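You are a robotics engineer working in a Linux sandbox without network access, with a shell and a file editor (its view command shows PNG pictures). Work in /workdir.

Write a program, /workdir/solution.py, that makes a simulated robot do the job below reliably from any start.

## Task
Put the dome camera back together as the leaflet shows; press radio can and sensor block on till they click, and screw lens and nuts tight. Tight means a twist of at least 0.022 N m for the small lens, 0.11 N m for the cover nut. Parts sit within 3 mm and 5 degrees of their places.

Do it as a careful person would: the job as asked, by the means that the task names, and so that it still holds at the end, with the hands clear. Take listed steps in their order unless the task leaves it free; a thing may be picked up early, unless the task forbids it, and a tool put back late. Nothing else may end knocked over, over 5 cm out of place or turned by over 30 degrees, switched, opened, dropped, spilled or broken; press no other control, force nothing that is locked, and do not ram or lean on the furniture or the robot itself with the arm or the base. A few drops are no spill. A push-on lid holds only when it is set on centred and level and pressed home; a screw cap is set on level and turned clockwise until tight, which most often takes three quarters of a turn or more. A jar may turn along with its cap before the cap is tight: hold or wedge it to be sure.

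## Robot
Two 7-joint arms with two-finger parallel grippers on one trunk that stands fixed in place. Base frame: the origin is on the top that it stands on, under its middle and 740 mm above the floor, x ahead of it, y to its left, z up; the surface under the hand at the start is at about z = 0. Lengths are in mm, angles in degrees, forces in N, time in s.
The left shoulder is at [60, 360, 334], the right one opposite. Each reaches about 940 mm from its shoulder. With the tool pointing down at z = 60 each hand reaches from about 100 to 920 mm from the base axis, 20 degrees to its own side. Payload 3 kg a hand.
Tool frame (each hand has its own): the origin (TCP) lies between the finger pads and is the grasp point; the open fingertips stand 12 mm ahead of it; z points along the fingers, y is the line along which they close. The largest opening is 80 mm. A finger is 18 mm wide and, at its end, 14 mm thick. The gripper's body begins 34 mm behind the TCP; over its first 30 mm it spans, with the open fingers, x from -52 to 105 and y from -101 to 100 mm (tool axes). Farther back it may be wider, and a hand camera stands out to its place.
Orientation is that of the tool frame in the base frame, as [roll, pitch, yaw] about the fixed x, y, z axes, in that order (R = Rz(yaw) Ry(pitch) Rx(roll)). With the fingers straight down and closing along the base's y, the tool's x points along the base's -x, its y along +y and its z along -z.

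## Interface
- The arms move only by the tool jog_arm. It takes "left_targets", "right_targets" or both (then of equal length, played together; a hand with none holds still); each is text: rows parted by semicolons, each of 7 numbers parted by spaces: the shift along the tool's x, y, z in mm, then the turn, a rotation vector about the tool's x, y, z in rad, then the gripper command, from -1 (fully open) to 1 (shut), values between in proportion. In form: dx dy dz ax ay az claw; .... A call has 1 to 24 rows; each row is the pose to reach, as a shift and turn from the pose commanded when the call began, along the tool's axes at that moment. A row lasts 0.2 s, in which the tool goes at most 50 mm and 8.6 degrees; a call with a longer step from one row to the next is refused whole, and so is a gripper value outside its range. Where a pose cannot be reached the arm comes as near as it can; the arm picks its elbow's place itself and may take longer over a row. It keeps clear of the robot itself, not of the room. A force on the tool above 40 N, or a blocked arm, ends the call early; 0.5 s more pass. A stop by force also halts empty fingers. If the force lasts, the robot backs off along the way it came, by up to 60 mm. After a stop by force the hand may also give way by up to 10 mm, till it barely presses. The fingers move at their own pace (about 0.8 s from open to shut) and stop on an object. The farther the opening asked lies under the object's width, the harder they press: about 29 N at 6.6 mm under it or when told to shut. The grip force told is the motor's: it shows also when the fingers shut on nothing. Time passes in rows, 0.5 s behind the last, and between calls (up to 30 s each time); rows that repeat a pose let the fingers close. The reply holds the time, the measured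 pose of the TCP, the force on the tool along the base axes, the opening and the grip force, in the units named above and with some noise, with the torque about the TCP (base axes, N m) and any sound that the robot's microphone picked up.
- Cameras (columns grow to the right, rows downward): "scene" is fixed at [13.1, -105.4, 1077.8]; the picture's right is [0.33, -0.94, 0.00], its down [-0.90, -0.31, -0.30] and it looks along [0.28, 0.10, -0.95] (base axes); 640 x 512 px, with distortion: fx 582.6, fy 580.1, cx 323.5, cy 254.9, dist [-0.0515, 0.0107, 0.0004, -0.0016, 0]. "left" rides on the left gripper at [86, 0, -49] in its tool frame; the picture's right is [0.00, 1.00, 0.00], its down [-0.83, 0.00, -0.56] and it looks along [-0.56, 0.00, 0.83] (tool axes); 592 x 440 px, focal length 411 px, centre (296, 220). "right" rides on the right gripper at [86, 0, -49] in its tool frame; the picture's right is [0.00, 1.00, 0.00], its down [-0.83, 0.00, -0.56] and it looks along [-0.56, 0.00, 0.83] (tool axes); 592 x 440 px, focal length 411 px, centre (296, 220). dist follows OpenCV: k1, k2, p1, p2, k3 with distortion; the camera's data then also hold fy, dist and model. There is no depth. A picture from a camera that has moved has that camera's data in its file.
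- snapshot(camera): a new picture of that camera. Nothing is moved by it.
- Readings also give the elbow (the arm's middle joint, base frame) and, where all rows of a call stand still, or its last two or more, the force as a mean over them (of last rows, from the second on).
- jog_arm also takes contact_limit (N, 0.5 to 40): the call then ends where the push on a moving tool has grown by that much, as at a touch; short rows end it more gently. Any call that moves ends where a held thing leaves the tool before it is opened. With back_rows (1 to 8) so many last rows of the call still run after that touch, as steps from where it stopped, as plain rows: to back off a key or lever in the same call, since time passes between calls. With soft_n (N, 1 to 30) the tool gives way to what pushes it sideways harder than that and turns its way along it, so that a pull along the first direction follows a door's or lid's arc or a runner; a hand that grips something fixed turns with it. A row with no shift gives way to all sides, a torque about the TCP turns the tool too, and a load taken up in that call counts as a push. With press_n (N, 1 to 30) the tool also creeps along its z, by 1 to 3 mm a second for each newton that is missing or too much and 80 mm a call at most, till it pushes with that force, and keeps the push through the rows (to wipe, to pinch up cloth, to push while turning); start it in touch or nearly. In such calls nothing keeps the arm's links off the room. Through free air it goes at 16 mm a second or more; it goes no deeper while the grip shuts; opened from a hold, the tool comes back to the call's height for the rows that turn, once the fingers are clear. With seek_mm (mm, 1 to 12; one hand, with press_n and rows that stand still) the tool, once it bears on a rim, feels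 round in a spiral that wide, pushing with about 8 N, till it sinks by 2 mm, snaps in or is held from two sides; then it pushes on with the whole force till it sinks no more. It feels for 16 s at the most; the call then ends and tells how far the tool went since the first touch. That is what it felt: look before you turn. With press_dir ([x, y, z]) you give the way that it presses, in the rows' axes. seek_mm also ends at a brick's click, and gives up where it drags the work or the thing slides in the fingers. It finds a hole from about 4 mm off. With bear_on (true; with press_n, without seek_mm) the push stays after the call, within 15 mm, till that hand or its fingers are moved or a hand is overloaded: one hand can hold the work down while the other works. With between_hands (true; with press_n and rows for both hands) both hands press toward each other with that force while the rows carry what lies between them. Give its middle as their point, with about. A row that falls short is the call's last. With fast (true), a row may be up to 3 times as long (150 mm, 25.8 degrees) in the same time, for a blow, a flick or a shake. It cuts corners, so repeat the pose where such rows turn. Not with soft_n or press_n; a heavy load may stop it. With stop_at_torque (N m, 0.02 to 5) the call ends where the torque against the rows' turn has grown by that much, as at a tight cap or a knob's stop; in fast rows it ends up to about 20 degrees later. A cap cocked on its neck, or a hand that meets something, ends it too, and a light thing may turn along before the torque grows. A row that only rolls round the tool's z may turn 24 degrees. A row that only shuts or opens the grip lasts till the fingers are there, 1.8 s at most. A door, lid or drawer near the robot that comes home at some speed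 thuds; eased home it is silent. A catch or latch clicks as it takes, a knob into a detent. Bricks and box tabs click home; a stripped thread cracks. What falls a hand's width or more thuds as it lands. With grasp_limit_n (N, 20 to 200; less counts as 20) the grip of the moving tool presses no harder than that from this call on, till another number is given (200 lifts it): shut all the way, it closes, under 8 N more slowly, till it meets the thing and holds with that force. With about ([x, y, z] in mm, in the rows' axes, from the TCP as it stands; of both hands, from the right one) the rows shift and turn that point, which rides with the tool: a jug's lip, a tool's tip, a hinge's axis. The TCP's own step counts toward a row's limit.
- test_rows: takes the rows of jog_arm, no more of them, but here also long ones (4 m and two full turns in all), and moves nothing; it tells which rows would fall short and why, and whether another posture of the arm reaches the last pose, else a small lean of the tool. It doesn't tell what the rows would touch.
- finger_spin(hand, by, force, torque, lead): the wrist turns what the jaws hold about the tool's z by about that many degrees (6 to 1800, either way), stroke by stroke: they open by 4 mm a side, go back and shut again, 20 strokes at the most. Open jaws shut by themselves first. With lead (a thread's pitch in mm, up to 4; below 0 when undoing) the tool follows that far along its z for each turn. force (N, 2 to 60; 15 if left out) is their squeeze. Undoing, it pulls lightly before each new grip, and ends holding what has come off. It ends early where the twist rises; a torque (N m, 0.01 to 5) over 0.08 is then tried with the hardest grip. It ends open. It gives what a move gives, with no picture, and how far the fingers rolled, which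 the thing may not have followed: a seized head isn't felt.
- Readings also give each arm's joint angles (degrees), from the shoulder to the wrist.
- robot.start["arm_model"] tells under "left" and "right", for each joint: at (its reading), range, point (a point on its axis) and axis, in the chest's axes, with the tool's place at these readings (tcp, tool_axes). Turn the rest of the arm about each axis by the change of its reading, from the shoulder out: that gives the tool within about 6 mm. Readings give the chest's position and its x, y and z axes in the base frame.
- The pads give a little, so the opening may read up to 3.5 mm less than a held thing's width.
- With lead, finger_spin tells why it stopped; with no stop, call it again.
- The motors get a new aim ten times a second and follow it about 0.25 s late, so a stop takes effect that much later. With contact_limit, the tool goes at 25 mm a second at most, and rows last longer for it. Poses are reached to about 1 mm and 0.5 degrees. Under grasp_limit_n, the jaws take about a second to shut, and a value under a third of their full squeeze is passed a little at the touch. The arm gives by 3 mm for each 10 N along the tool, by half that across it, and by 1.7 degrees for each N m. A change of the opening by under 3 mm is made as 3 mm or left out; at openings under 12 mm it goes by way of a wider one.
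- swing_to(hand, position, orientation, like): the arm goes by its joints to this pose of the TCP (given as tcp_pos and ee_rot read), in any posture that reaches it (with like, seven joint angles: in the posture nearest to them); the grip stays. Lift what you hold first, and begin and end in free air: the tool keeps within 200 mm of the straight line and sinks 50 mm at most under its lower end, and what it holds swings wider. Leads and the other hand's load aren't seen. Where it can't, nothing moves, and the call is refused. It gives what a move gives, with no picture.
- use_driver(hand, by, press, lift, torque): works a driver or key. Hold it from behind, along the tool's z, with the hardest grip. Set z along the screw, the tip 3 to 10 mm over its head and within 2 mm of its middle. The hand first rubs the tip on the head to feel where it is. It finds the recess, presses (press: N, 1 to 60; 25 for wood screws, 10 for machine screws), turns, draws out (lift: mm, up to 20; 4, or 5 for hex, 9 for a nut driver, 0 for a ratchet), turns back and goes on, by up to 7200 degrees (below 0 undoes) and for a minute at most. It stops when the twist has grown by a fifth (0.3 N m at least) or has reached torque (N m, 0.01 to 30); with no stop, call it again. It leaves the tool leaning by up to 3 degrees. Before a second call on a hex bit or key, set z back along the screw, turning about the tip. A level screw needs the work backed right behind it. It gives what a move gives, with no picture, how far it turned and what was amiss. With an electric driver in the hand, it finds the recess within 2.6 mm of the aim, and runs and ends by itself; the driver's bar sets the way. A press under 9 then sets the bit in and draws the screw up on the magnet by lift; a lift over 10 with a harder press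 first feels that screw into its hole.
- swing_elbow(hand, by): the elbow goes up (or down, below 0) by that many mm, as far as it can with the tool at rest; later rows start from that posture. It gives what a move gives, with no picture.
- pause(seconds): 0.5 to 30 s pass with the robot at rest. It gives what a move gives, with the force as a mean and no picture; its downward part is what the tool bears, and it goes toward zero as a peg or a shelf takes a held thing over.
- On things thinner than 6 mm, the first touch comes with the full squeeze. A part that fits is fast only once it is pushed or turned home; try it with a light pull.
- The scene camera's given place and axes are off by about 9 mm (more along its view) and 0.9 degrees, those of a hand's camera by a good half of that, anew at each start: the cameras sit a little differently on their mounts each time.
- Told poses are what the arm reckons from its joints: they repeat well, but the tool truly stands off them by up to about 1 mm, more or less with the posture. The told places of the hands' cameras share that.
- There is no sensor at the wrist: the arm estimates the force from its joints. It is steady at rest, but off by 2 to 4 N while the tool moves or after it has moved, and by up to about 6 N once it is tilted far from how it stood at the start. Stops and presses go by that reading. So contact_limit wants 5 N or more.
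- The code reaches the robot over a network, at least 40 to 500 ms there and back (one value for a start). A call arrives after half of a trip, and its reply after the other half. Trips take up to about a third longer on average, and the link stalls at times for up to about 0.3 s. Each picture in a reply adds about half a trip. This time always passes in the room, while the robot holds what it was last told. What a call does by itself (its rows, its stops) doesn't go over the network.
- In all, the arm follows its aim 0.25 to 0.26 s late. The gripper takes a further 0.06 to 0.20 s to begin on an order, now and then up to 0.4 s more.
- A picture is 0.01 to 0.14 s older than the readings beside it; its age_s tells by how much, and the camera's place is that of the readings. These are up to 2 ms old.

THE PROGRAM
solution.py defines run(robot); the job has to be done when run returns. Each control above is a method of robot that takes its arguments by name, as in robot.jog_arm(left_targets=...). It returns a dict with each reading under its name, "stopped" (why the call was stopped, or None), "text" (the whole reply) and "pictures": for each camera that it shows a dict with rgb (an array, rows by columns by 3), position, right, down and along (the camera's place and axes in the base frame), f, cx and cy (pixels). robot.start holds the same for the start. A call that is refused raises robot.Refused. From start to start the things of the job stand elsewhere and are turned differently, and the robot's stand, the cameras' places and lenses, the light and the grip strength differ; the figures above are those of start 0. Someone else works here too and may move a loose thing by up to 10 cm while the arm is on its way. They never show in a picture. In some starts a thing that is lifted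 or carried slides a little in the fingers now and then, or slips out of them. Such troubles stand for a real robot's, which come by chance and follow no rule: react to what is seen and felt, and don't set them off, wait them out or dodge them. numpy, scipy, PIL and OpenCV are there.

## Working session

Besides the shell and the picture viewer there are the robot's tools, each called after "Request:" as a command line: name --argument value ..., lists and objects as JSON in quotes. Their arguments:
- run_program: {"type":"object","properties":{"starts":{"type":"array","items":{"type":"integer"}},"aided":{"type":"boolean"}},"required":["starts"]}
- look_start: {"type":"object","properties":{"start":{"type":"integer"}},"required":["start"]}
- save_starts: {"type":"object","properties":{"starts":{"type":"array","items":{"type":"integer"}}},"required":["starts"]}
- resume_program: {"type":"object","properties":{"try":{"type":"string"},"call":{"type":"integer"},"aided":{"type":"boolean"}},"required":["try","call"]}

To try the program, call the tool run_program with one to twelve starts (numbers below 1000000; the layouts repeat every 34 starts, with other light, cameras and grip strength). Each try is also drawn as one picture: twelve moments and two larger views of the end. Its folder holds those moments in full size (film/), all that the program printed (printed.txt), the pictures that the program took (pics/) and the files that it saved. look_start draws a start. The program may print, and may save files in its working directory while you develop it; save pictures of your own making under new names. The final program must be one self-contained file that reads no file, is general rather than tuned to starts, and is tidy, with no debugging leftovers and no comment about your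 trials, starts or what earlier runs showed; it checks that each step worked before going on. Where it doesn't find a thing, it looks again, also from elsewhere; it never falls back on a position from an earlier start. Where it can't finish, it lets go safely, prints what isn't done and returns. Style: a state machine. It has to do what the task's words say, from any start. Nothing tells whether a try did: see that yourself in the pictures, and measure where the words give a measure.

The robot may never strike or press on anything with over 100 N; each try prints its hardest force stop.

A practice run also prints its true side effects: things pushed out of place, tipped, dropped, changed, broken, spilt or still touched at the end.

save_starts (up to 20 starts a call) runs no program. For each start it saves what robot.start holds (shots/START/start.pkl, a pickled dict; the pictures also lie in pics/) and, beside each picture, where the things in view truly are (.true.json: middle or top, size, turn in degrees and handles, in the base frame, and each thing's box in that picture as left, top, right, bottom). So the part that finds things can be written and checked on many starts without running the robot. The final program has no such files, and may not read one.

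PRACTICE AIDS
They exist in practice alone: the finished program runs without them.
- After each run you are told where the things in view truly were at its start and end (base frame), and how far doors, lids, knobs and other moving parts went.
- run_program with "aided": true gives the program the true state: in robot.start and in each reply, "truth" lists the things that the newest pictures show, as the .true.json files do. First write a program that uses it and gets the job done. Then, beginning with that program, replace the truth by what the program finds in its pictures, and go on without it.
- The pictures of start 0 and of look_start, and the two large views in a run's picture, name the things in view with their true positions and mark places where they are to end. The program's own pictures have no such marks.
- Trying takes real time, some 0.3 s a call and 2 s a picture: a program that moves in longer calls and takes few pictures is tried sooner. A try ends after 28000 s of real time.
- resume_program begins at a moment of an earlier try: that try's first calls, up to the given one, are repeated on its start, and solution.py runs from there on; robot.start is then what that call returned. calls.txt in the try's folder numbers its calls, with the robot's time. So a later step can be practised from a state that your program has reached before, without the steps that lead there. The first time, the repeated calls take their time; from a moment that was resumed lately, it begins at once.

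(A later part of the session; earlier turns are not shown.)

```bash
cd /workdir; wc -l src/*; cat src/a_geom.py src/b_arm.py
```

```text
    91 src/a_geom.py
   115 src/b_arm.py
   165 src/c_shapes.py
   225 src/d_view.py
   161 src/e_parts.py
   265 src/f_room.py
   167 src/g_drive.py
   299 src/h_plan.py
   558 src/i_job.py
  2046 total
import math
from functools import cached_property
from itertools import product

import cv2
import numpy as np
from scipy.spatial.transform import Rotation

HANDS = ("left", "right")
X, Y, Z = np.eye(3)


# ---------------------------------------------------------------- geometry

def vec(*values):
    return np.array(values, float)


def norm(v):
    return np.linalg.norm(v, axis=-1)


def unit(v):
    return v / np.maximum(norm(v), 1e-9)[..., None]


def dot(a, b):
    return (a * b).sum(-1)


def wrap(angle, period=360.0):
    return (angle + period / 2) % period - period / 2


def turn(axis, degrees):
    return cv2.Rodrigues(np.asarray(axis, float) * math.radians(degrees))[0]


def rotvec(R):
    return Rotation.from_matrix(R).as_rotvec()


class Pose:
    """A rigid placement: position in mm and a rotation matrix."""

    def __init__(self, p=(0, 0, 0), R=None):
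        self.p = np.array(p, float)
        self.R = np.eye(3) if R is None else np.array(R, float)

    def __mul__(self, other):
        return Pose(self.p + self.R @ other.p, self.R @ other.R)

    def __call__(self, points):
        return np.asarray(points, float) @ self.R.T + self.p

    def inv(self):
        return Pose(-self.R.T @ self.p, self.R.T)

    def shifted(self, by):
        return Pose(self.p + by, self.R)

    def ahead(self, mm):
        return self.shifted(mm * self.R[:, 2])

    def nudged(self, step):
        """Shifted by step[:3] and turned about its own origin by step[3:] (rad), in the parent's axes."""
        return Pose(self.p + step[:3], cv2.Rodrigues(np.array(step[3:6], float))[0] @ self.R)

    def angle_to(self, other):
        return math.degrees(norm(rotvec(self.R.T @ other.R)))

    @property
    def yaw(self):
        return math.degrees(math.atan2(self.R[1, 0] - self.R[0, 1], self.R[0, 0] + self.R[1, 1]))

    @property
    def tilt(self):
        return math.degrees(math.acos(np.clip(self.R[2, 2], -1, 1)))


def flat(x, y, z, yaw=0.0):
    return Pose((x, y, z), turn(Z, yaw))


def pointing_down(yaw=0.0, pitch=0.0):
    """Tool axes with the fingers down; the hand's camera faces along yaw, and pitch lifts it."""
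    return turn(Z, yaw) @ turn(Y, pitch) @ np.diag([-1.0, 1.0, -1.0])


def grid(xs, ys, zs):
    return np.stack(np.meshgrid(xs, ys, zs, indexing="ij"), -1).reshape(-1, 3).astype(float)


# ---------------------------------------------------------------- arm model

UPPER_ARM, FOREARM, ELBOW_STEP, WRIST_STEP, HAND_LENGTH = 316.0, 384.0, 82.5, 88.0, 207.0
FINGERTIP = 12.0

# Balls (x, y, z, radius) that cover the gripper's body and the wrist, in tool axes.
HAND_BALLS = np.vstack([
    np.c_[grid([-9, 9], np.linspace(-89, 89, 12), [-47]), np.full(24, 13.5)],
    np.c_[grid([0], np.linspace(-78, 78, 7), [-76]), np.full(7, 26.0)],
    np.c_[grid([-42], [-10, 10], [-52, -72]), np.full(4, 13.0)],
    np.c_[grid([0], [-68, 68], [-130]), np.full(2, 30.0)],
    [[88, 0, -52, 20], [72, 0, -72, 14], [50, 0, -88, 14], [0, 0, -138, 47], [0, 0, -192, 48], [0, 0, -242, 48]]])


def finger_balls(gap):
    """Balls that cover both fingers at this opening, in tool axes."""
    rows = [(4, 8.5, 3.6), (10, 8.5, 3.6), (4, 2, 4), (11, 2, 4), (5, -6, 5), (13, -6, 5),
            (6, -16, 6), (16, -16, 6), (7, -27, 7), (19, -27, 7)]
    return np.array([(x * (9.5 - r), side * (gap / 2 + y), z, r)
                     for y, z, r in rows for x in (-1, 0, 1) for side in (-1, 1)])


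def signed_angle(axis, a, b):
    return np.degrees(np.arctan2(dot(np.cross(a, b), axis), dot(a, b)))


class Arm:
    """Forward and closed-form inverse kinematics of one arm, and the balls that cover it."""

    def __init__(self, model, chest):
        self.at = np.array(model["at"], float)
        self.range = np.array(model["range"], float)
        self.points = chest(model["point"])
        self.axes = unit(np.array(model["axis"]) @ chest.R.T)
        self.tool = chest * Pose(model["tcp"], Rotation.from_matrix(np.array(model["tool_axes"]).T).as_matrix())
        self.shoulder = self.points[0]
        self.side = float(np.sign(self.axes[0, 2]))
        self.zero = self.at - self._angles(list(self.axes), self.tool.R[:, 0])

    @staticmethod
    def _angles(axes, tool_x):
        chain = [X, *axes, tool_x]
        return np.stack([signed_angle(chain[i + 1], chain[i], chain[i + 2]) for i in range(7)], -1)

    def frames(self, q):
        """Joint points, joint axes, TCP and tool axes for each row of joint angles."""
        change = np.radians(np.atleast_2d(q) - self.at)
        R, t = np.tile(np.eye(3), (len(change), 1, 1)), np.zeros((len(change), 3))
        points, axes = [], []
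        for i in range(7):
            points.append(R @ self.points[i] + t)
            axes.append(R @ self.axes[i])
            R = R @ Rotation.from_rotvec(change[:, i, None] * self.axes[i]).as_matrix()
            t = points[-1] - R @ self.points[i]
        return np.stack(points, 1), np.stack(axes, 1), R @ self.tool.p + t, R @ self.tool.R

    def pose(self, q):
        _, _, p, R = self.frames(q)
        return Pose(p[0], R[0])

    def postures(self, pose, margin=4.0):
        """Joint angles that reach the pose, spread over the arm's redundancy."""
        along = pose.R[:, 2]
        hub = pose.p - HAND_LENGTH * along
        first = unit(np.cross(along, np.cross(hub - self.shoulder, along)))
        swivel = np.radians(np.r_[0.01, 3:360:6.0])[:, None]
        out = np.cos(swivel) * first + np.sin(swivel) * np.cross(along, first)
        out = np.vstack([out, out])
        branch = np.repeat([1.0, -1.0], len(swivel))
        reach = hub - WRIST_STEP * out - self.shoulder
        span, w, wrist_axis = norm(reach), unit(reach), np.cross(out, along)
        a, b = math.hypot(UPPER_ARM, ELBOW_STEP), math.hypot(FOREARM, ELBOW_STEP)
        with np.errstate(invalid="ignore", divide="ignore"):
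            alpha = np.arccos((a * a + span ** 2 - b * b) / (2 * a * span)) + math.atan(ELBOW_STEP / UPPER_ARM)
            beta = np.arccos((b * b + span ** 2 - a * a) / (2 * b * span)) + math.atan(ELBOW_STEP / FOREARM)
            lean = dot(w, wrist_axis)
            e1 = unit(wrist_axis - lean[:, None] * w)
            c = -lean / np.tan(beta) / np.sqrt(1 - lean ** 2)
            m = c[:, None] * e1 + (branch * np.sqrt(1 - c * c))[:, None] * np.cross(w, e1)
        upper = np.cos(alpha)[:, None] * w - np.sin(alpha)[:, None] * m
        fore = np.cos(beta)[:, None] * w + np.sin(beta)[:, None] * m
        found = []
        for flip in (1, -1):
            axes = [self.side * Z, flip * unit(np.cross(Z, upper)), self.side * upper, np.cross(w, m),
                    self.side * fore, wrist_axis, self.side * along]
            middle = self.range.mean(1)
            found.append(middle + wrap(self._angles(axes, pose.R[:, 0]) + self.zero - middle))
        q = np.vstack(found)
        q = q[np.isfinite(q).all(1)]
        return q[self.slack(q) >= margin]

    def slack(self, q):
        """Degrees left to the nearest joint stop."""
        return np.minimum(q - self.range[:, 0], self.range[:, 1] - q).min(-1)

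    def balls(self, q, carried=HAND_BALLS):
        """Centres and radii of balls over the trunk end, the forearm and what rides on the tool."""
        P, W, tcp, R = self.frames(q)
        shoulder, elbow, wrist = P[:, 0], P[:, 3], P[:, 4]
        upper, fore, aside = self.side * W[:, 2], self.side * W[:, 4], self.side * W[:, 5]
        bar = unit(np.cross(fore, np.cross(aside, fore)))
        links = [(shoulder - drop * Z, r) for drop, r in ((320, 80), (280, 72), (240, 66), (200, 62), (160, 60), (120, 60), (70, 60))]
        links += [(shoulder + s * W[:, 1], 58) for s in (-62, 0, 62)]
        links += [(shoulder + s * upper, 58) for s in (70, 130, 190, 250)]
        links += [(elbow + s * W[:, 3], 55) for s in (-56, 0, 56)]
        links += [(wrist - s * fore + t * bar, r) for s, t, r in
                  ((300, 0, 57), (235, 0, 56), (180, 45, 44), (130, 75, 36), (75, 85, 34), (0, 75, 50), (0, 0, 52))]
        centres = np.concatenate([np.stack([c for c, _ in links], 1),
                                  tcp[:, None] + carried[:, :3] @ R.transpose(0, 2, 1)], 1)
        return centres, np.r_[[r for _, r in links], carried[:, 3]]


TRUNK_END, FOREARM_END = slice(0, 12), slice(19, None)
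```

```bash
cd /workdir; cat src/e_parts.py src/g_drive.py
```

```text
# ---------------------------------------------------------------- the kit

MAT_TOP = 8.0
STUDS = ((61, 0), (-35, 50), (-35, -50))


class Kind:
    """A kind of part, standing on z = 0.

    symmetry is the turn after which it looks the same (0 if round). It is gripped by the section of its shape
    given as (length, width, z0, z1), with the fingertips at the height tips; jaws lists the closing directions
    that suit its place. perch is the height of the kit's holder for it. keys counts the last pieces of the shape,
    if they alone tell the turn of a round body. typical is the likeness that a true match reaches.
    """

    def __init__(self, name, hue, symmetry, shape, section=None, tips=0.0, jaws=(0, 90), perch=0.0, tumbles=True,
                 keys=0, typical=0.7, soft=False):
        self.name, self.hue, self.symmetry, self.shape = name, hue, symmetry, shape
        self.section, self.tips, self.jaws, self.perch, self.tumbles = section, tips, jaws, perch, tumbles
        self.keys, self.typical, self.soft = shape[len(shape) - keys:], typical, soft
        self.skin = skin_of(shape, 5.0)
        self.height, self.radius = self.skin[:, 2].max(), norm(self.skin[:, :2]).max()
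        self.middle = vec(0, 0, self.height / 2)
        foot = self.skin[self.skin[:, 2] < 0.5, :2]
        self.tipping = math.degrees(math.atan2(np.abs(foot).max(0).min(), self.height / 2))
        self.stepped = bool(section) and np.abs(foot[:, 0]).max() > section[0] / 2 + 1

    def closings(self, jaws):
        """(direction, width) for closing on the section along these directions, or any if it is round."""
        directions = sorted({(jaw + back) % 360 for jaw in jaws for back in (0, 180)}) if self.symmetry else range(0, 360, 15)
        return [(jaw, self.section[jaw % 180 == 90]) for jaw in directions]

    def resting(self, R, xy, level):
        """The pose with these axes that has its middle over xy and its lowest point at level."""
        return Pose(np.r_[(xy[:2] - (R @ self.middle)[:2]), level - (self.skin @ R[2]).min()], R)

    def attitudes(self, way):
        """Axes for all turns of a part that is "upright", "lying" or "inverted"."""
        period = 0 if self.keys else self.symmetry
        poised = {"upright": [np.eye(3)], "inverted": [turn(X, 180)],
                  "lying": [turn(X, 90) @ turn(Z, roll) for roll in range(0, period or 1, 90) if self.tumbles]}[way]
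        yaws = np.arange(0, 360 if way == "lying" else period or 1, min(15, 300 / self.radius))
        return [turn(Z, yaw) @ R for R in poised for yaw in yaws]


BASE = Kind("dome base", "grey", 360, [
    Round(78, 0, 13.6, bore=70, rims=""), Round(72.7, 13.6, 16, bore=70, rims=""),
    Round(70, 0, 6, rims="", top="grey"),
    ring_mark(78, 13.6, tone=1), ring_mark(72.7, 13.6, tone=-1), ring_mark(70, 16, tone=1), ring_mark(70, 6, tone=1),
    *[Round(2.5, 6, 59, at=at, rims="side", clear=True) for at in STUDS], *[ring_mark(1.5, 60, at=at) for at in STUDS],
    Round(16.6, 6, 10.5, bore=14.5, at=(-38, 0), rims="top foot", tone=1),
    box_mark(34.8, 22.9, 9.5, at=(14, -36), tone=1), box_mark(31.5, 19.5, 9.5, at=(14, -36), tone=-1),
    *[box(1.65, 22.9, 6, 9.5, at=(14 + side * 16.6, -36), rims="") for side in (-1, 1)],
    *[box(34.8, 1.7, 6, 9.5, at=(14, -36 + side * 10.6), rims="") for side in (-1, 1)],
    Round(4.7, 6, 8.5, at=(14, 2), tone=1), Round(2.5, 8.5, 14, at=(14, 2), tone=1),
    Round(3.4, 6, 8.5, at=(14, 38), tone=1), Round(1.25, 8.5, 14, at=(14, 38), tone=1),
    box(21.3, 7.4, 6, 8.5, at=(14, 20), rims="top foot", tone=1)], keys=19)
BASE_RIM = BASE.shape[:7]

SPEAKER = Kind("loudspeaker", "grey", 0, [
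    Round(14, 0, 11.2, rims="side"), ring_mark(14, 11.2, tone=1), Round(12.3, 11.2, 12.1, rims="top", tone=-1, top="dark")],
    (27.5, 27.5, 0, 11), tips=5.7)
DESICCANT = Kind("desiccant block", "orange", 180, [box(29.8, 17.8, 0, 11.8, top="orange", wall="orange")],
                 (30, 18, 0, 12), tips=5)
POWER = Kind("power board", "blue", 360, [
    box(48, 30, 0, 1.6, rims="top", top="blue"), box(15.8, 17.8, 1.6, 12.7),
    box(19, 6.8, 1.6, 12.9, rims="top", tone=-1, top="dark"),
    *[Round(4, 12.7, 12.7, at=(0, side * 6.2), rims="", top="brass") for side in (-1, 1)],
    ring_mark(2.9, 1.6, at=(-18, 0), top="hole"), ring_mark(1.6, 1.6, at=(18, 0))],
    (19, 18, 2, 13), tips=4, jaws=(90,), tumbles=False)
SPACER = Kind("brass spacer", "brass", 0, [
    Round(6.3, 0, 20, bore=3, rims="", top="brass", wall="brass"), Round(6.3, 0, 20, clear=True),
    ring_mark(3.5, 20, tone=-1), ring_mark(3.2, 0, tone=1)], (12.7, 12.7, 4, 20), tips=12.5)
MAINBOARD = Kind("mainboard", "glossy", 360, [
    Prism([(68, 3), (39.5, 31.5), (25.2, 43.5), (8.7, 49.6), (-36.9, 58), (-42.1, 53.2), (-50.3, 0),
           (-42.1, -53.2), (-36.9, -58), (8.7, -49.6), (25.2, -43.5), (39.5, -31.5), (68, -3)],
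          0, 1.6, rims="top", top="glossy"),
    box(19.6, 19.6, 1.6, 10.8, tone=-1, wall="dark"), box_mark(12.5, 12.5, 10.8, tone=1),
    box(6, 12, 1.6, 6.6, at=(-39, 0), tone=1), *[ring_mark(2.9, 1.6, at=at, tone=-1) for at in STUDS]],
    (19.8, 19.8, 2, 11), tips=3.2, perch=6.4, tumbles=False, typical=0.45)
BLOCK = Kind("sensor block", "teal", 90, [box(27.9, 27.9, 0, 13.8, top="teal", wall="teal"), Round(6, 13.8, 20, top="dark")],
             (28, 28, 0, 14), tips=3.5)
CAN = Kind("radio can", "grey", 180, [box(17.8, 11.8, 0, 12.8, rims="foot side"), box_mark(17.8, 11.8, 12.8, tone=1, top="light")],
           (18, 12, 0, 13), tips=3.5)
LENS = Kind("small lens", "grey", 0, [
    Round(8.9, 0, 17.5, wall="dark"), ring_mark(7.6, 18, tone=1), ring_mark(6.4, 18, tone=-1, top="violet")],
    (18, 18, 0, 18), tips=5)
RING = Kind("infrared ring", "red", 30, [
    Round(20.8, 0, 6.2, bore=10, top="red", wall="red"),
    *[ring_mark(1.6, 7.5, at=(turn(Z, angle) @ X)[:2] * 17.5, tone=1) for angle in range(0, 360, 30)]],
    (42, 42, 0, 6), tips=-1, jaws=range(0, 180, 15), perch=6.6, tumbles=False, keys=12)
HOOD = Kind("lens hood", "grey", 0, [
    Round(13.9, 0, 8.7, clear=True), Round(13.9, 0, 8.7, bore=9.6, rims="", top="grey", wall="dark"),
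    ring_mark(10.1, 8.7, tone=-1)], (28, 28, 0, 9), tips=2.8, soft=True)
LINER = Kind("black liner", "grey", 0, [
    Round(29.2, 0, 14.1, clear=True), Round(29.2, 0, 14.1, bore=21.9, rims="", wall="dark"),
    Round(24.6, 14.1, 22.2, bore=21.9, rims="top side", top="dark")], (58.4, 58.4, 0, 14), tips=4, typical=0.45)
BUBBLE = Kind("clear bubble", "grey", 0, [
    Round(29.8, 0, 2, bore=25.7, rims="foot", top="grey"), ring_mark(25.7, 2, tone=-1),
    *[Round(r, z0, z1, rims="", clear=True) for r, z0, z1 in ((27, 2, 22), (25, 22, 30), (19, 30, 36), (12, 36, 39))]],
    (54, 54, 2, 16), tips=4, tumbles=False)
COVER = Kind("dome cover", "grey", 360, [
    Round(77.9, 0, 34.2, rims="foot side", clear=True), Round(77.9, 0, 34.2, bore=27.5, rims="", top="grey"),
    ring_mark(77.9, 34.2, tone=1), Round(29.8, 34.2, 43.9, bore=27.5),
    *[ring_mark(3, 34.2, at=at, tone=-1) for at in STUDS]],
    (59.6, 59.6, 34, 44), tips=35.7, jaws=range(0, 180, 15), tumbles=False, keys=3)
NUT = Kind("cover nut", "grey", 0, [
    Round(7, 0, 3.2, rims="foot side"), Round(9.8, 3.2, 14.1, top="grey", wall="grey"),
    ring_mark(2.7, 14.1, tone=-1, top="hole"), ring_mark(2.7, 0, tone=1)], (19.8, 19.8, 3, 14), tips=4.5)

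# What shows of the studs once the cover is on.
STUD_ENDS = [piece for at in STUDS for piece in (Round(2.5, 34.2, 45.2, at=at, rims="side"), ring_mark(1.5, 46.2, at=at))]


class Thing:
    """A part in the room; score tells how surely it was recognised."""

    def __init__(self, kind, pose, score=1.0):
        self.kind, self.pose, self.score = kind, pose, score

    @property
    def middle(self):
        return self.pose(self.kind.middle)

    @property
    def body(self):
        return self.kind.shape, self.pose


class Thread:
    """A screw thread: its pitch, the turns till it is home, the twist to tighten it with and the squeeze for that."""

    def __init__(self, pitch, turns, twist, squeeze):
        self.pitch, self.turns, self.twist, self.squeeze = pitch, turns, twist, squeeze


class Step:
    """One part's place on its host. It begins to engage entry mm above that place, and sinks freely to landing."""

    def __init__(self, kind, host, place, entry, clicks=False, thread=None):
        self.kind, self.host, self.place, self.entry, self.clicks, self.thread = kind, host, place, entry, clicks, thread
        self.landing = thread.pitch * thread.turns if thread else 1.5 if clicks else 0.0


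STEPS = [
    Step(SPEAKER, BASE, flat(-38, 0, 6), 4.5),
    Step(DESICCANT, BASE, flat(14, -36, 6), 3.5),
    Step(POWER, BASE, flat(14, 20, 8.5, 90), 6.5),
    *[Step(SPACER, BASE, flat(*at, 6), 54) for at in STUDS],
    Step(MAINBOARD, BASE, flat(0, 0, 26), 34),
    Step(BLOCK, MAINBOARD, flat(0, 0, 4.9), 6, clicks=True),
    Step(CAN, MAINBOARD, flat(-39, 0, 1.9, 90), 5, clicks=True),
    Step(LENS, MAINBOARD, flat(0, 0, 18.9), 7, thread=Thread(0.5, 3, 0.065, 20)),
    Step(RING, MAINBOARD, flat(0, 0, 18.9), 18),
    Step(HOOD, MAINBOARD, flat(0, 0, 25.1), 12),
    Step(LINER, MAINBOARD, flat(0, 0, 1.6), 32),
    Step(BUBBLE, LINER, flat(0, 0, 15.5), 10),
    Step(COVER, BASE, flat(0, 0, 13.8), 68),
    *[Step(NUT, COVER, flat(*at, 34.2), 12.2, thread=Thread(0.8, 6, 0.16, 60)) for at in STUDS]]


# ---------------------------------------------------------------- driving the robot

FULL_GAP = 80.0
MOST_ROWS, MOST_ROLL = 24, 23.0
GAZE = unit(vec(-0.5624, 0, 0.8269))
GIVEN_MOUNT = Pose((86, 0, -49), np.c_[Y, np.cross(GAZE, Y), GAZE])


class Setback(Exception):
    """A step did not go as planned."""


class Refusal(Setback):
    """The robot would not make a move."""


def camera_pose(picture):
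    axes = np.c_[picture["right"], picture["down"], picture["along"]]
    return Pose(picture["position"], Rotation.from_matrix(axes).as_matrix())


def aimed_at(target, distance, R):
    """The tool pose with these axes whose camera looks at the target from that distance."""
    return Pose(target - R @ (distance * GAZE + GIVEN_MOUNT.p), R)


def rolling(start, end, start_z=0.0, end_z=0.0):
    """Steps that roll the tool from one angle to another, and move it along its z meanwhile."""
    count = max(1, math.ceil(abs(end - start) / MOST_ROLL))
    return [flat(0, 0, z, angle) for z, angle in np.linspace((start_z, start), (end_z, end), count + 1)[1:]]


class Body:
    """The robot with its newest readings and the sounds that it has heard."""

    def __init__(self, robot):
        self.robot, self.reading, self.heard = robot, robot.start, ""
        chest = Pose(self.reading["chest position"], np.array(self.reading["chest axes"]).T)
        self.hands = [Hand(self, name, Arm(self.reading["arm_model"][name], chest)) for name in HANDS]

    def other(self, hand):
        return self.hands[hand is self.hands[0]]

    def call(self, control, **arguments):
        """Runs a control and tells why it was stopped, if it was."""
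        try:
            self.reading = getattr(self.robot, control)(**arguments)
        except self.robot.Refused as refusal:
            raise Refusal(str(refusal)) from None
        self.heard += str(self.reading.get("heard") or "")
        return self.reading["stopped"]

    def picture(self, camera):
        return self.robot.snapshot(camera=camera)["pictures"][camera]

    def overview(self):
        """The scene camera's picture, freed of its distortion."""
        picture = self.picture("scene")
        given, ideal = (np.array([[picture["f"], 0, picture["cx"]], [0, fy, picture["cy"]], [0, 0, 1]])
                        for fy in (picture.get("fy", picture["f"]), picture["f"]))
        rgb = cv2.undistort(picture["rgb"], given, np.array(picture.get("dist", np.zeros(5)), float), None, ideal)
        return View({**picture, "rgb": rgb}, camera_pose(picture), Pose(), FULL_GAP)


class Hand:
    """One arm with its gripper and camera. held is the part in the fingers, posed in tool axes.

    offset shifts the places told with this hand's pictures into the frame that both hands share.
    """

    def __init__(self, body, name, arm):
        self.body, self.name, self.arm = body, name, arm
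        self.mount, self.cast, self.offset = GIVEN_MOUNT, np.zeros(2), np.zeros(3)
        self.opening, self.held = FULL_GAP, None
        self.biases, self.bias = [], np.zeros(3)

    def read(self, key):
        return np.array(self.body.reading[f"{self.name}_{key}"], float)

    @property
    def pose(self):
        R = Rotation.from_euler("xyz", self.read("ee_rot"), degrees=True).as_matrix()
        return Pose(self.read("tcp_pos") + self.bias + self.offset, R)

    @property
    def q(self):
        return self.read("joint angles")

    @property
    def gap(self):
        return float(self.read("finger_gap"))

    def jog(self, steps, openings=None, **options):
        """Goes through the steps, each a Pose in the tool's present axes, with an opening for each or the present one."""
        openings = openings or [self.opening] * len(steps)
        self.opening = openings[-1]
        rows = "; ".join(" ".join(f"{value:.4f}" for value in (*step.p, *rotvec(step.R), 1 - 2 * opening / FULL_GAP))
                         for step, opening in zip(steps, openings))
        return self.body.call("jog_arm", **{f"{self.name}_targets": rows}, **options)

    def move(self, goal, stride=40.0, **options):
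        """Goes straight to the goal by so many mm a row; tells why it stopped short, if it did."""
        change = self.pose.inv() * goal
        spin = rotvec(change.R)
        count = max(1, math.ceil(max(norm(change.p) / stride, math.degrees(norm(spin)) / 8)))
        steps = [Pose(share * change.p, cv2.Rodrigues(share * spin)[0]) for share in np.arange(count + 1) / count]
        for first in range(0, count, MOST_ROWS):
            stopped = self.jog([steps[first].inv() * step for step in steps[first + 1:first + 1 + MOST_ROWS]], **options)
            if stopped:
                return stopped
        return "out of reach" if any("out of reach" in key for key in self.body.reading) else None

    def go(self, goal, stride=40.0, **options):
        stopped = self.move(goal, stride, **options)
        if stopped:
            raise Setback(f"the {self.name} hand was stopped: {stopped}")

    def grip(self, opening, **options):
        self.jog([Pose()], [float(np.clip(opening, 0, FULL_GAP))], **options)

    def pinch(self, width):
        """Closes on a soft part just far enough to feel it; tells whether it does."""
        for squeeze in np.arange(1.3, 3.4, 0.3):
            self.grip(width + 4)
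            self.grip(width - squeeze, grasp_limit_n=200)
            if self.read("gripper_force") > 0.6 and abs(self.gap - self.opening) < 0.8:
                return True
        return False

    def settle(self):
        self.body.call("pause", seconds=0.5)

    def roll_left(self):
        """Degrees of clockwise roll that bring the wrist to the middle of its range."""
        return self.arm.side * (self.arm.range[6].mean() - self.q[6])

    def roll(self, degrees, **options):
        return self.jog(rolling(0, degrees), **options)

    def stroke(self, back, forth, opening, sink, **options):
        """Opens the fingers, rolls back, shuts them and rolls forth clockwise, which sinks the tool by so many mm."""
        away = [Pose(), *rolling(0, -back, 0, -sink)]
        home = [away[-1], *rolling(-back, forth - back, -sink, 0)]
        return self.jog(away + home, [opening] * len(away) + [0] * len(home), **options)

    def wiggle(self, radius, twist):
        """Spirals out to the radius and back to the middle under a light push, twisting by so many degrees meanwhile."""
        spiral = [flat(*(radius * min(1, 0.3 + row / 14) * turn(Z, 55 * row) @ X)[:2], 1.6, twist * math.sin(0.55 * row))
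                  for row in range(20)]
        self.jog([flat(0, 0, 1.6), *spiral, flat(0, 0, 1.6)])

    def swing(self, q):
        pose = self.arm.pose(q)
        stopped = self.body.call("swing_to", hand=self.name, position=pose.p.tolist(), like=np.asarray(q).tolist(),
                                 orientation=Rotation.from_matrix(pose.R).as_euler("xyz", degrees=True).tolist())
        if stopped:
            raise Setback(f"the {self.name} arm was stopped: {stopped}")

    def look(self):
        self.settle()
        picture = self.body.picture(self.name)
        tool = camera_pose(picture) * GIVEN_MOUNT.inv()
        self.biases.append(tool.p - self.read("tcp_pos"))
        self.bias = np.median(self.biases, 0)
        return View(picture, tool.shifted(self.offset), self.mount, self.gap, self.cast)
```

```bash
cd /workdir; cat src/h_plan.py
```

```text
# ---------------------------------------------------------------- moving through the room

PARKED = vec(35, -40, 0, 85, 0, 100, 0)
ASIDE = vec(0, -40, 0, 100, 0, 90, 0)
HEADROOM = 12.0
ARM_SPACING = 40.0
# Room wanted on the way: to the camera post, the furniture, the parts below, the other arm and the arm itself.
WAY_MARGINS = vec(38, 8, 8, 8, 8)
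LIFTING = vec(0, -14, 0, -10, 0, 8, 0)


def outfit(gap, held=None):
    """Balls over the hand, its fingers and the Thing that they hold, in tool axes."""
    balls = [HAND_BALLS, finger_balls(gap)]
    if held:
        skin = held.pose(held.kind.skin[::1 + len(held.kind.skin) // 60])
        balls.append(np.c_[skin, np.full(len(skin), 2.0)])
    return np.vstack(balls)


def placed_balls(pose, balls):
    return np.c_[pose(balls[:, :3]), balls[:, 3]]


class Pilot:
    """Finds postures and ways that keep clear of the room and of the robot itself, and takes them."""

    def __init__(self, body, room):
        self.body, self.room, self.refused = body, room, []

    def leeway(self, hand, q, balls, other_q=PARKED, airborne=True):
        """For each posture, the room that is left as in WAY_MARGINS; an airborne hand has to stay above all parts."""
        centres, radii = hand.arm.balls(q, balls)
        others, other_radii = self.body.other(hand).arm.balls(other_q)
        high = slice(7, None if airborne else len(radii) - len(balls))
        return np.column_stack([
            *(self.room.furniture_distances(centres[:, 7:]) - radii[7:]).min(2),
            (centres[:, high, 2] - radii[high]).min(1) - self.room.ceiling(),
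            ball_gaps(centres[:, 10:], radii[10:], others, other_radii) - ARM_SPACING,
            ball_gaps(centres[:, FOREARM_END], radii[FOREARM_END], centres[:, TRUNK_END], radii[TRUNK_END]) - ARM_SPACING])

    def posture(self, hand, pose):
        """(cost, joint angles) of the easiest free posture for the pose, or None."""
        q = hand.arm.postures(pose)
        cost = (np.abs(q[:, 2]) + np.abs(q[:, 4]) + 8 * np.maximum(0, 15 - hand.arm.slack(q))
                + 0.15 * np.abs(q - hand.q).max(1, initial=0))
        for refused in self.refused:
            cost += 300 * (np.abs(q - refused)[:, :6].max(1, initial=0) < 20)
        easiest = np.argsort(cost)[:48:2]
        if not len(easiest):
            return None
        leeway = self.leeway(hand, q[easiest], HAND_BALLS, airborne=False).min(1)
        cost = np.where(leeway > 4, cost[easiest] + 4 * np.maximum(0, 30 - leeway), np.inf)
        return (cost.min(), q[easiest][cost.argmin()]) if np.isfinite(cost.min()) else None

    def nearest_posture(self, hand, pose, like, balls):
        q = hand.arm.postures(pose)
        q = q[np.argsort(np.abs(q - like).sum(1))[:8]]
        if len(q):
            q = q[(np.abs(q - like).max(1) < 75) & (self.leeway(hand, q, balls).min(1) > 3)]
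        return q[0] if len(q) else None

    def above(self, pose, balls, up=Z):
        """The pose drawn back along up until the balls clear all parts."""
        lowest = (pose(balls[:, :3])[:, 2] - balls[:, 3]).min()
        return pose.shifted(up * max(0.0, self.room.ceiling() + HEADROOM - lowest) / up[2])

    def rise(self, hand, up=Z):
        pose = hand.pose
        goal = self.above(pose, outfit(hand.gap, hand.held), up)
        if norm(goal.p - pose.p) > 3:
            hand.go(goal, stride=25 if hand.held else 40)

    def route(self, hand, goal):
        """Postures that lead to the goal by free, straight moves of the joints."""
        balls, other_q, start = outfit(hand.gap, hand.held), self.body.other(hand).q, hand.q

        margins = np.minimum(WAY_MARGINS, self.leeway(hand, np.array([start, goal]), balls, other_q).min(0) - 1)

        def free(a, b):
            return (self.leeway(hand, np.linspace(a, b, 3 + int(np.abs(a - b).max() / 4)), balls, other_q) > margins).all()

        def extended(ways, via):
            nearest = sorted(ways[1:], key=lambda way: norm(way[-1] - via))[:2]
            return next((way + [via] for way in (ways[0], *nearest) if free(way[-1], via)), None)

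        if free(start, goal):
            return [goal]
        chance, outward, homeward = np.random.default_rng(len(self.refused)), [[start]], [[goal]]
        for spread in np.r_[np.linspace(0, 50, 200), np.tile([15, 30, 50], 300)]:
            share = chance.uniform(0.3, 0.7) if spread < 10 else chance.uniform()
            via = start + share * (goal - start) + min(1.0, 0.15 + spread / 8) * LIFTING + spread * chance.normal(size=7)
            if hand.arm.slack(via) > 6 and free(via, via):
                out, home = extended(outward, via), extended(homeward, via)
                if out and home:
                    return out[1:] + home[-2::-1]
                outward += [out] if out else []
                homeward += [home] if home else []
        raise Setback(f"the {hand.name} arm finds no free way")

    def follow(self, hand, start, end):
        """Swings from one posture to the next; where that is refused, by halves, and short stretches in a line."""
        try:
            hand.swing(end)
        except Refusal:
            if np.abs(end - start).max() < 16:
                hand.go(hand.arm.pose(end))
            else:
                self.follow(hand, start, (start + end) / 2)
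                self.follow(hand, (start + end) / 2, end)

    def swing(self, hand, q):
        if np.abs(hand.q - q).max() > 0.3:
            self.rise(hand)
            for posture in self.route(hand, q):
                self.follow(hand, hand.q, posture)
            if norm(hand.pose.p - hand.arm.pose(q).p) > 15 or hand.pose.angle_to(hand.arm.pose(q)) > 5:
                raise Setback(f"the {hand.name} arm fell short")

    def travel(self, hand, q):
        """Parks the other arm and takes this one to the posture."""
        other = self.body.other(hand)
        if np.abs(other.q - PARKED).max() > 8:
            self.swing(other, PARKED)
        try:
            self.swing(hand, q)
        except Setback:
            self.refused.append(q)
            raise

    def viewpoint(self, hands, target, distance, yaws=range(0, 360, 30), pitches=(34, 20, 48, 6)):
        """(hand, posture) that best looks at the target, or None; the first yaw and pitch are preferred."""
        options = [(2 * abs(pitch - pitches[0]) + 0.3 * abs(wrap(yaw - yaws[0], 180)), hand, yaw, pitch)
                   for hand in hands for yaw in yaws for pitch in pitches]
        best_cost, best = np.inf, None
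        for penalty, hand, yaw, pitch in sorted(options, key=lambda option: option[0]):
            pose = aimed_at(target, distance, pointing_down(yaw, pitch))
            found = penalty < best_cost and self.posture(hand, pose)
            if found and penalty + found[0] < best_cost and self.leeway(hand, found[1], outfit(FULL_GAP)).min() > 4:
                best_cost, best = penalty + found[0], (hand, found[1])
        return best


def ball_gaps(centres, radii, others, other_radii):
    squares = dot(centres, centres)[:, :, None] + dot(others, others)[:, None] - 2 * centres @ others.transpose(0, 2, 1)
    return (np.sqrt(np.maximum(squares, 0)) - radii[:, None] - other_radii).min((1, 2))


# ---------------------------------------------------------------- choosing grasps

PICK_PLAY, RELEASE_PLAY = 10.0, 7.0
PITCHES = (0, 12, -12, 24, -24, 36, 48)


class Station:
    """A tool pose near the work, with the free pose above it and the posture there."""

    def __init__(self, cost, pose, hover, q):
        self.cost, self.pose, self.hover, self.q = cost, pose, hover, q

    @property
    def up(self):
        return unit(self.hover.p - self.pose.p + 1e-3 * Z)


class Plan:
    """How one hand takes a part and where it puts it: in its place (direct), or down on the mat for a better grasp.

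    setting is the tool's pitch at which the held part stands upright.
    """

    def __init__(self, cost, hand, width, pick, put, direct, setting=0.0):
        self.cost, self.hand, self.width, self.pick, self.put = cost, hand, width, pick, put
        self.direct, self.setting = direct, setting


class Grasps:
    """Chooses among the ways to take a part; failed lists tool poses at which that went wrong."""

    def __init__(self, pilot):
        self.pilot, self.room, self.failed = pilot, pilot.room, []

    def station(self, hand, pose, gap, thing, held=None):
        """A Station at the pose if the hand fits there with this opening; thing itself is no obstacle."""
        def clearance(at):
            return self.room.clearance(placed_balls(at, outfit(gap)), without=thing)

        room = clearance(pose)
        found = room > 0.2 and self.pilot.posture(hand, pose)
        if not found:
            return None
        balls, closing = outfit(gap, held), pose.R[:, 1]
        for up in (unit(Z - closing * closing[2]), -pose.R[:, 2]):
            hover = self.pilot.above(pose, balls, up)
            q = self.pilot.nearest_posture(hand, hover, found[1], balls)
            if q is not None and all(clearance(pose.shifted(mm * up)) > 0.2 for mm in (12, 30)):
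                failures = sum(norm(pose.p - other.p) < 10 and abs(closing @ other.R[:, 1]) > 0.92 for other in self.failed)
                return Station(found[0] + 8 * max(0.0, 4 - room) + 300 * failures, pose, hover, q)
        return None

    def direct(self, thing, goal, hands):
        """The best Plan that takes an upright part straight to the goal, or None."""
        kind, best = thing.kind, None
        upright = flat(*thing.pose.p, thing.pose.yaw)
        for hand in hands:
            puts = {}
            for jaw, width in kind.closings(kind.jaws):
                grip = Pose((0, 0, kind.tips + FINGERTIP), pointing_down(jaw - 90))
                pick = self.station(hand, upright * grip, width + PICK_PLAY, thing)
                for spin in range(0, 360, kind.symmetry or 15) if pick else ():
                    key = (jaw + spin) % 360, width
                    if key not in puts:
                        puts[key] = self.station(hand, goal * flat(0, 0, 0, spin) * grip, width + RELEASE_PLAY, thing,
                                                 Thing(kind, grip.inv()))
                    put = puts[key]
                    cost = pick.cost + 1.5 * put.cost + 0.1 * np.abs(pick.q - put.q).max() if put else np.inf
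                    if cost < (best.cost if best else np.inf):
                        best = Plan(cost, hand, width, pick, put, True)
        return best

    def holds(self, thing):
        """(cost, tool axes, width, pitch, pitch for setting down) for ways to take a part however it lies."""
        kind, pose, found = thing.kind, thing.pose, []
        if not kind.symmetry and pose.tilt > LEVEL_ENOUGH:
            pose = pose * flat(0, 0, 0, math.degrees(math.atan2(pose.R[2, 1], pose.R[2, 0])))
        closings = kind.closings((0, 90, *kind.jaws))
        for (jaw, width), skew, roll in product(closings, (0, 20, -20) if len(closings) == 4 or pose.tilt > 60 else (0,), (0, 14, -14)):
            closing = pose.R @ turn(Z, jaw) @ X
            slope = math.degrees(math.asin(np.clip(closing[2], -1, 1)))
            if abs(slope - roll) > 26 or (roll and abs(slope) > 40):
                continue
            level = pointing_down(math.degrees(math.atan2(closing[1], closing[0])) - 90 + skew) @ turn(X, -roll)
            span = width + 0.3 * (abs(skew) / 20 * max(kind.section[:2]) + abs(slope - roll) / 20 * kind.height)
            lean = float(signed_angle(level[:, 1], -level[:, 2], pose.R[:, 2] - level[:, 1] * (level[:, 1] @ pose.R[:, 2])))
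            for pitch in PITCHES:
                setting = float(np.clip(wrap(pitch - lean), min(PITCHES), max(PITCHES)))
                left = abs(wrap(pitch - lean) - setting)
                cost = 0.8 * abs(pitch) + 3 * abs(slope - roll) + abs(roll) + 4 * abs(skew)
                if left < kind.tipping - 10 or pose.tilt > 135:
                    found.append((cost + 0.4 * abs(setting) + 2 * left, level @ turn(Y, pitch), span, pitch, setting))
                if 60 < pose.tilt:
                    found.append((cost + 260, level @ turn(Y, pitch), span, pitch, pitch))
        return sorted(found, key=lambda hold: hold[0])

    def seat_pads(self, thing, R, width, swivel):
        """The tool pose with these axes that has most of the part between the pads and keeps the fingertips off
        the ground, both now and after the hand has pitched by swivel; None if there is none."""
        kind, (_, _, z0, z1) = thing.kind, thing.kind.section
        spine = thing.pose(np.linspace((0, 0, z0), (0, 0, z1), 15))
        tcps = spine.mean(0) + grid([0, -3, 3, -6, 6], [0], np.arange(3, -17, -1.0)) @ R.T
        local = (spine - tcps[:, None]) @ R
        overlap = (z1 - z0) * np.mean((np.abs(local[..., 0]) < 8) & (np.abs(local[..., 2] - 1) < 10.5), 1)
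        outer = (width + PICK_PLAY) / 2 + 14
        tips = tcps[:, None] + grid([-9, 9], [-outer, -width / 2, width / 2, outer], [FINGERTIP]) @ R.T
        upright = R @ turn(Y, swivel) @ R.T
        fits = (self.room.ground_distance(tips).min(1) > 1.2) & (overlap > min(4, (z1 - z0) / 2))
        fits &= (tips @ upright[2]).min(1) > (thing.pose(kind.skin) @ upright[2]).min() + 1
        if kind.stepped:
            fits &= thing.pose.inv()(tips)[..., 2].min(1) > z0 + 0.8
        merit = np.where(fits, overlap - 0.25 * norm(local.mean(1)), -np.inf)
        return Pose(tcps[merit.argmax()], R) if fits.any() else None

    def setting_down(self, hand, held, width, pitch, thing):
        """The Station for setting the held part down on a free spot of the mat, or None."""
        for spot in self.room.free_spots(held.kind.radius, thing)[:6]:
            stations = []
            for yaw in range(0, 360, 30):
                R = pointing_down(yaw, pitch)
                pose = held.kind.resting(R @ held.pose.R, spot, MAT_TOP) * held.pose.inv()
                stations.append(self.station(hand, pose, width + PICK_PLAY, thing, held))
            if any(stations):
                return min(filter(None, stations), key=lambda station: station.cost)
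        return None

    def fetch(self, thing, hands):
        """The best Plan that takes a part as it lies and stands it up on the mat, or None."""
        picks = []
        for penalty, R, width, pitch, setting in self.holds(thing):
            if picks and penalty > min(pick[0] for pick in picks) - 25:
                break
            tool = self.seat_pads(thing, R, width, setting - pitch)
            for hand in hands if tool else ():
                pick = self.station(hand, tool, width + PICK_PLAY, thing)
                picks += [(penalty + pick.cost, hand, pick, width, setting)] if pick else []
        for cost, hand, pick, width, setting in sorted(picks, key=lambda pick: pick[0])[:5]:
            put = self.setting_down(hand, Thing(thing.kind, pick.pose.inv() * thing.pose), width, setting, thing)
            if put:
                return Plan(cost + put.cost, hand, width, pick, put, False, setting)
        return None

    def plan(self, thing, goal, hands, detour):
        """The best Plan, where going by the mat costs detour more, or None."""
        direct = self.direct(thing, goal, hands) if thing.pose.tilt < LEVEL_ENOUGH else None
        if direct and direct.cost < detour + 20:
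            return direct
        fetch = self.fetch(thing, hands)
        return fetch if fetch and not (direct and direct.cost < fetch.cost + detour) else direct
```

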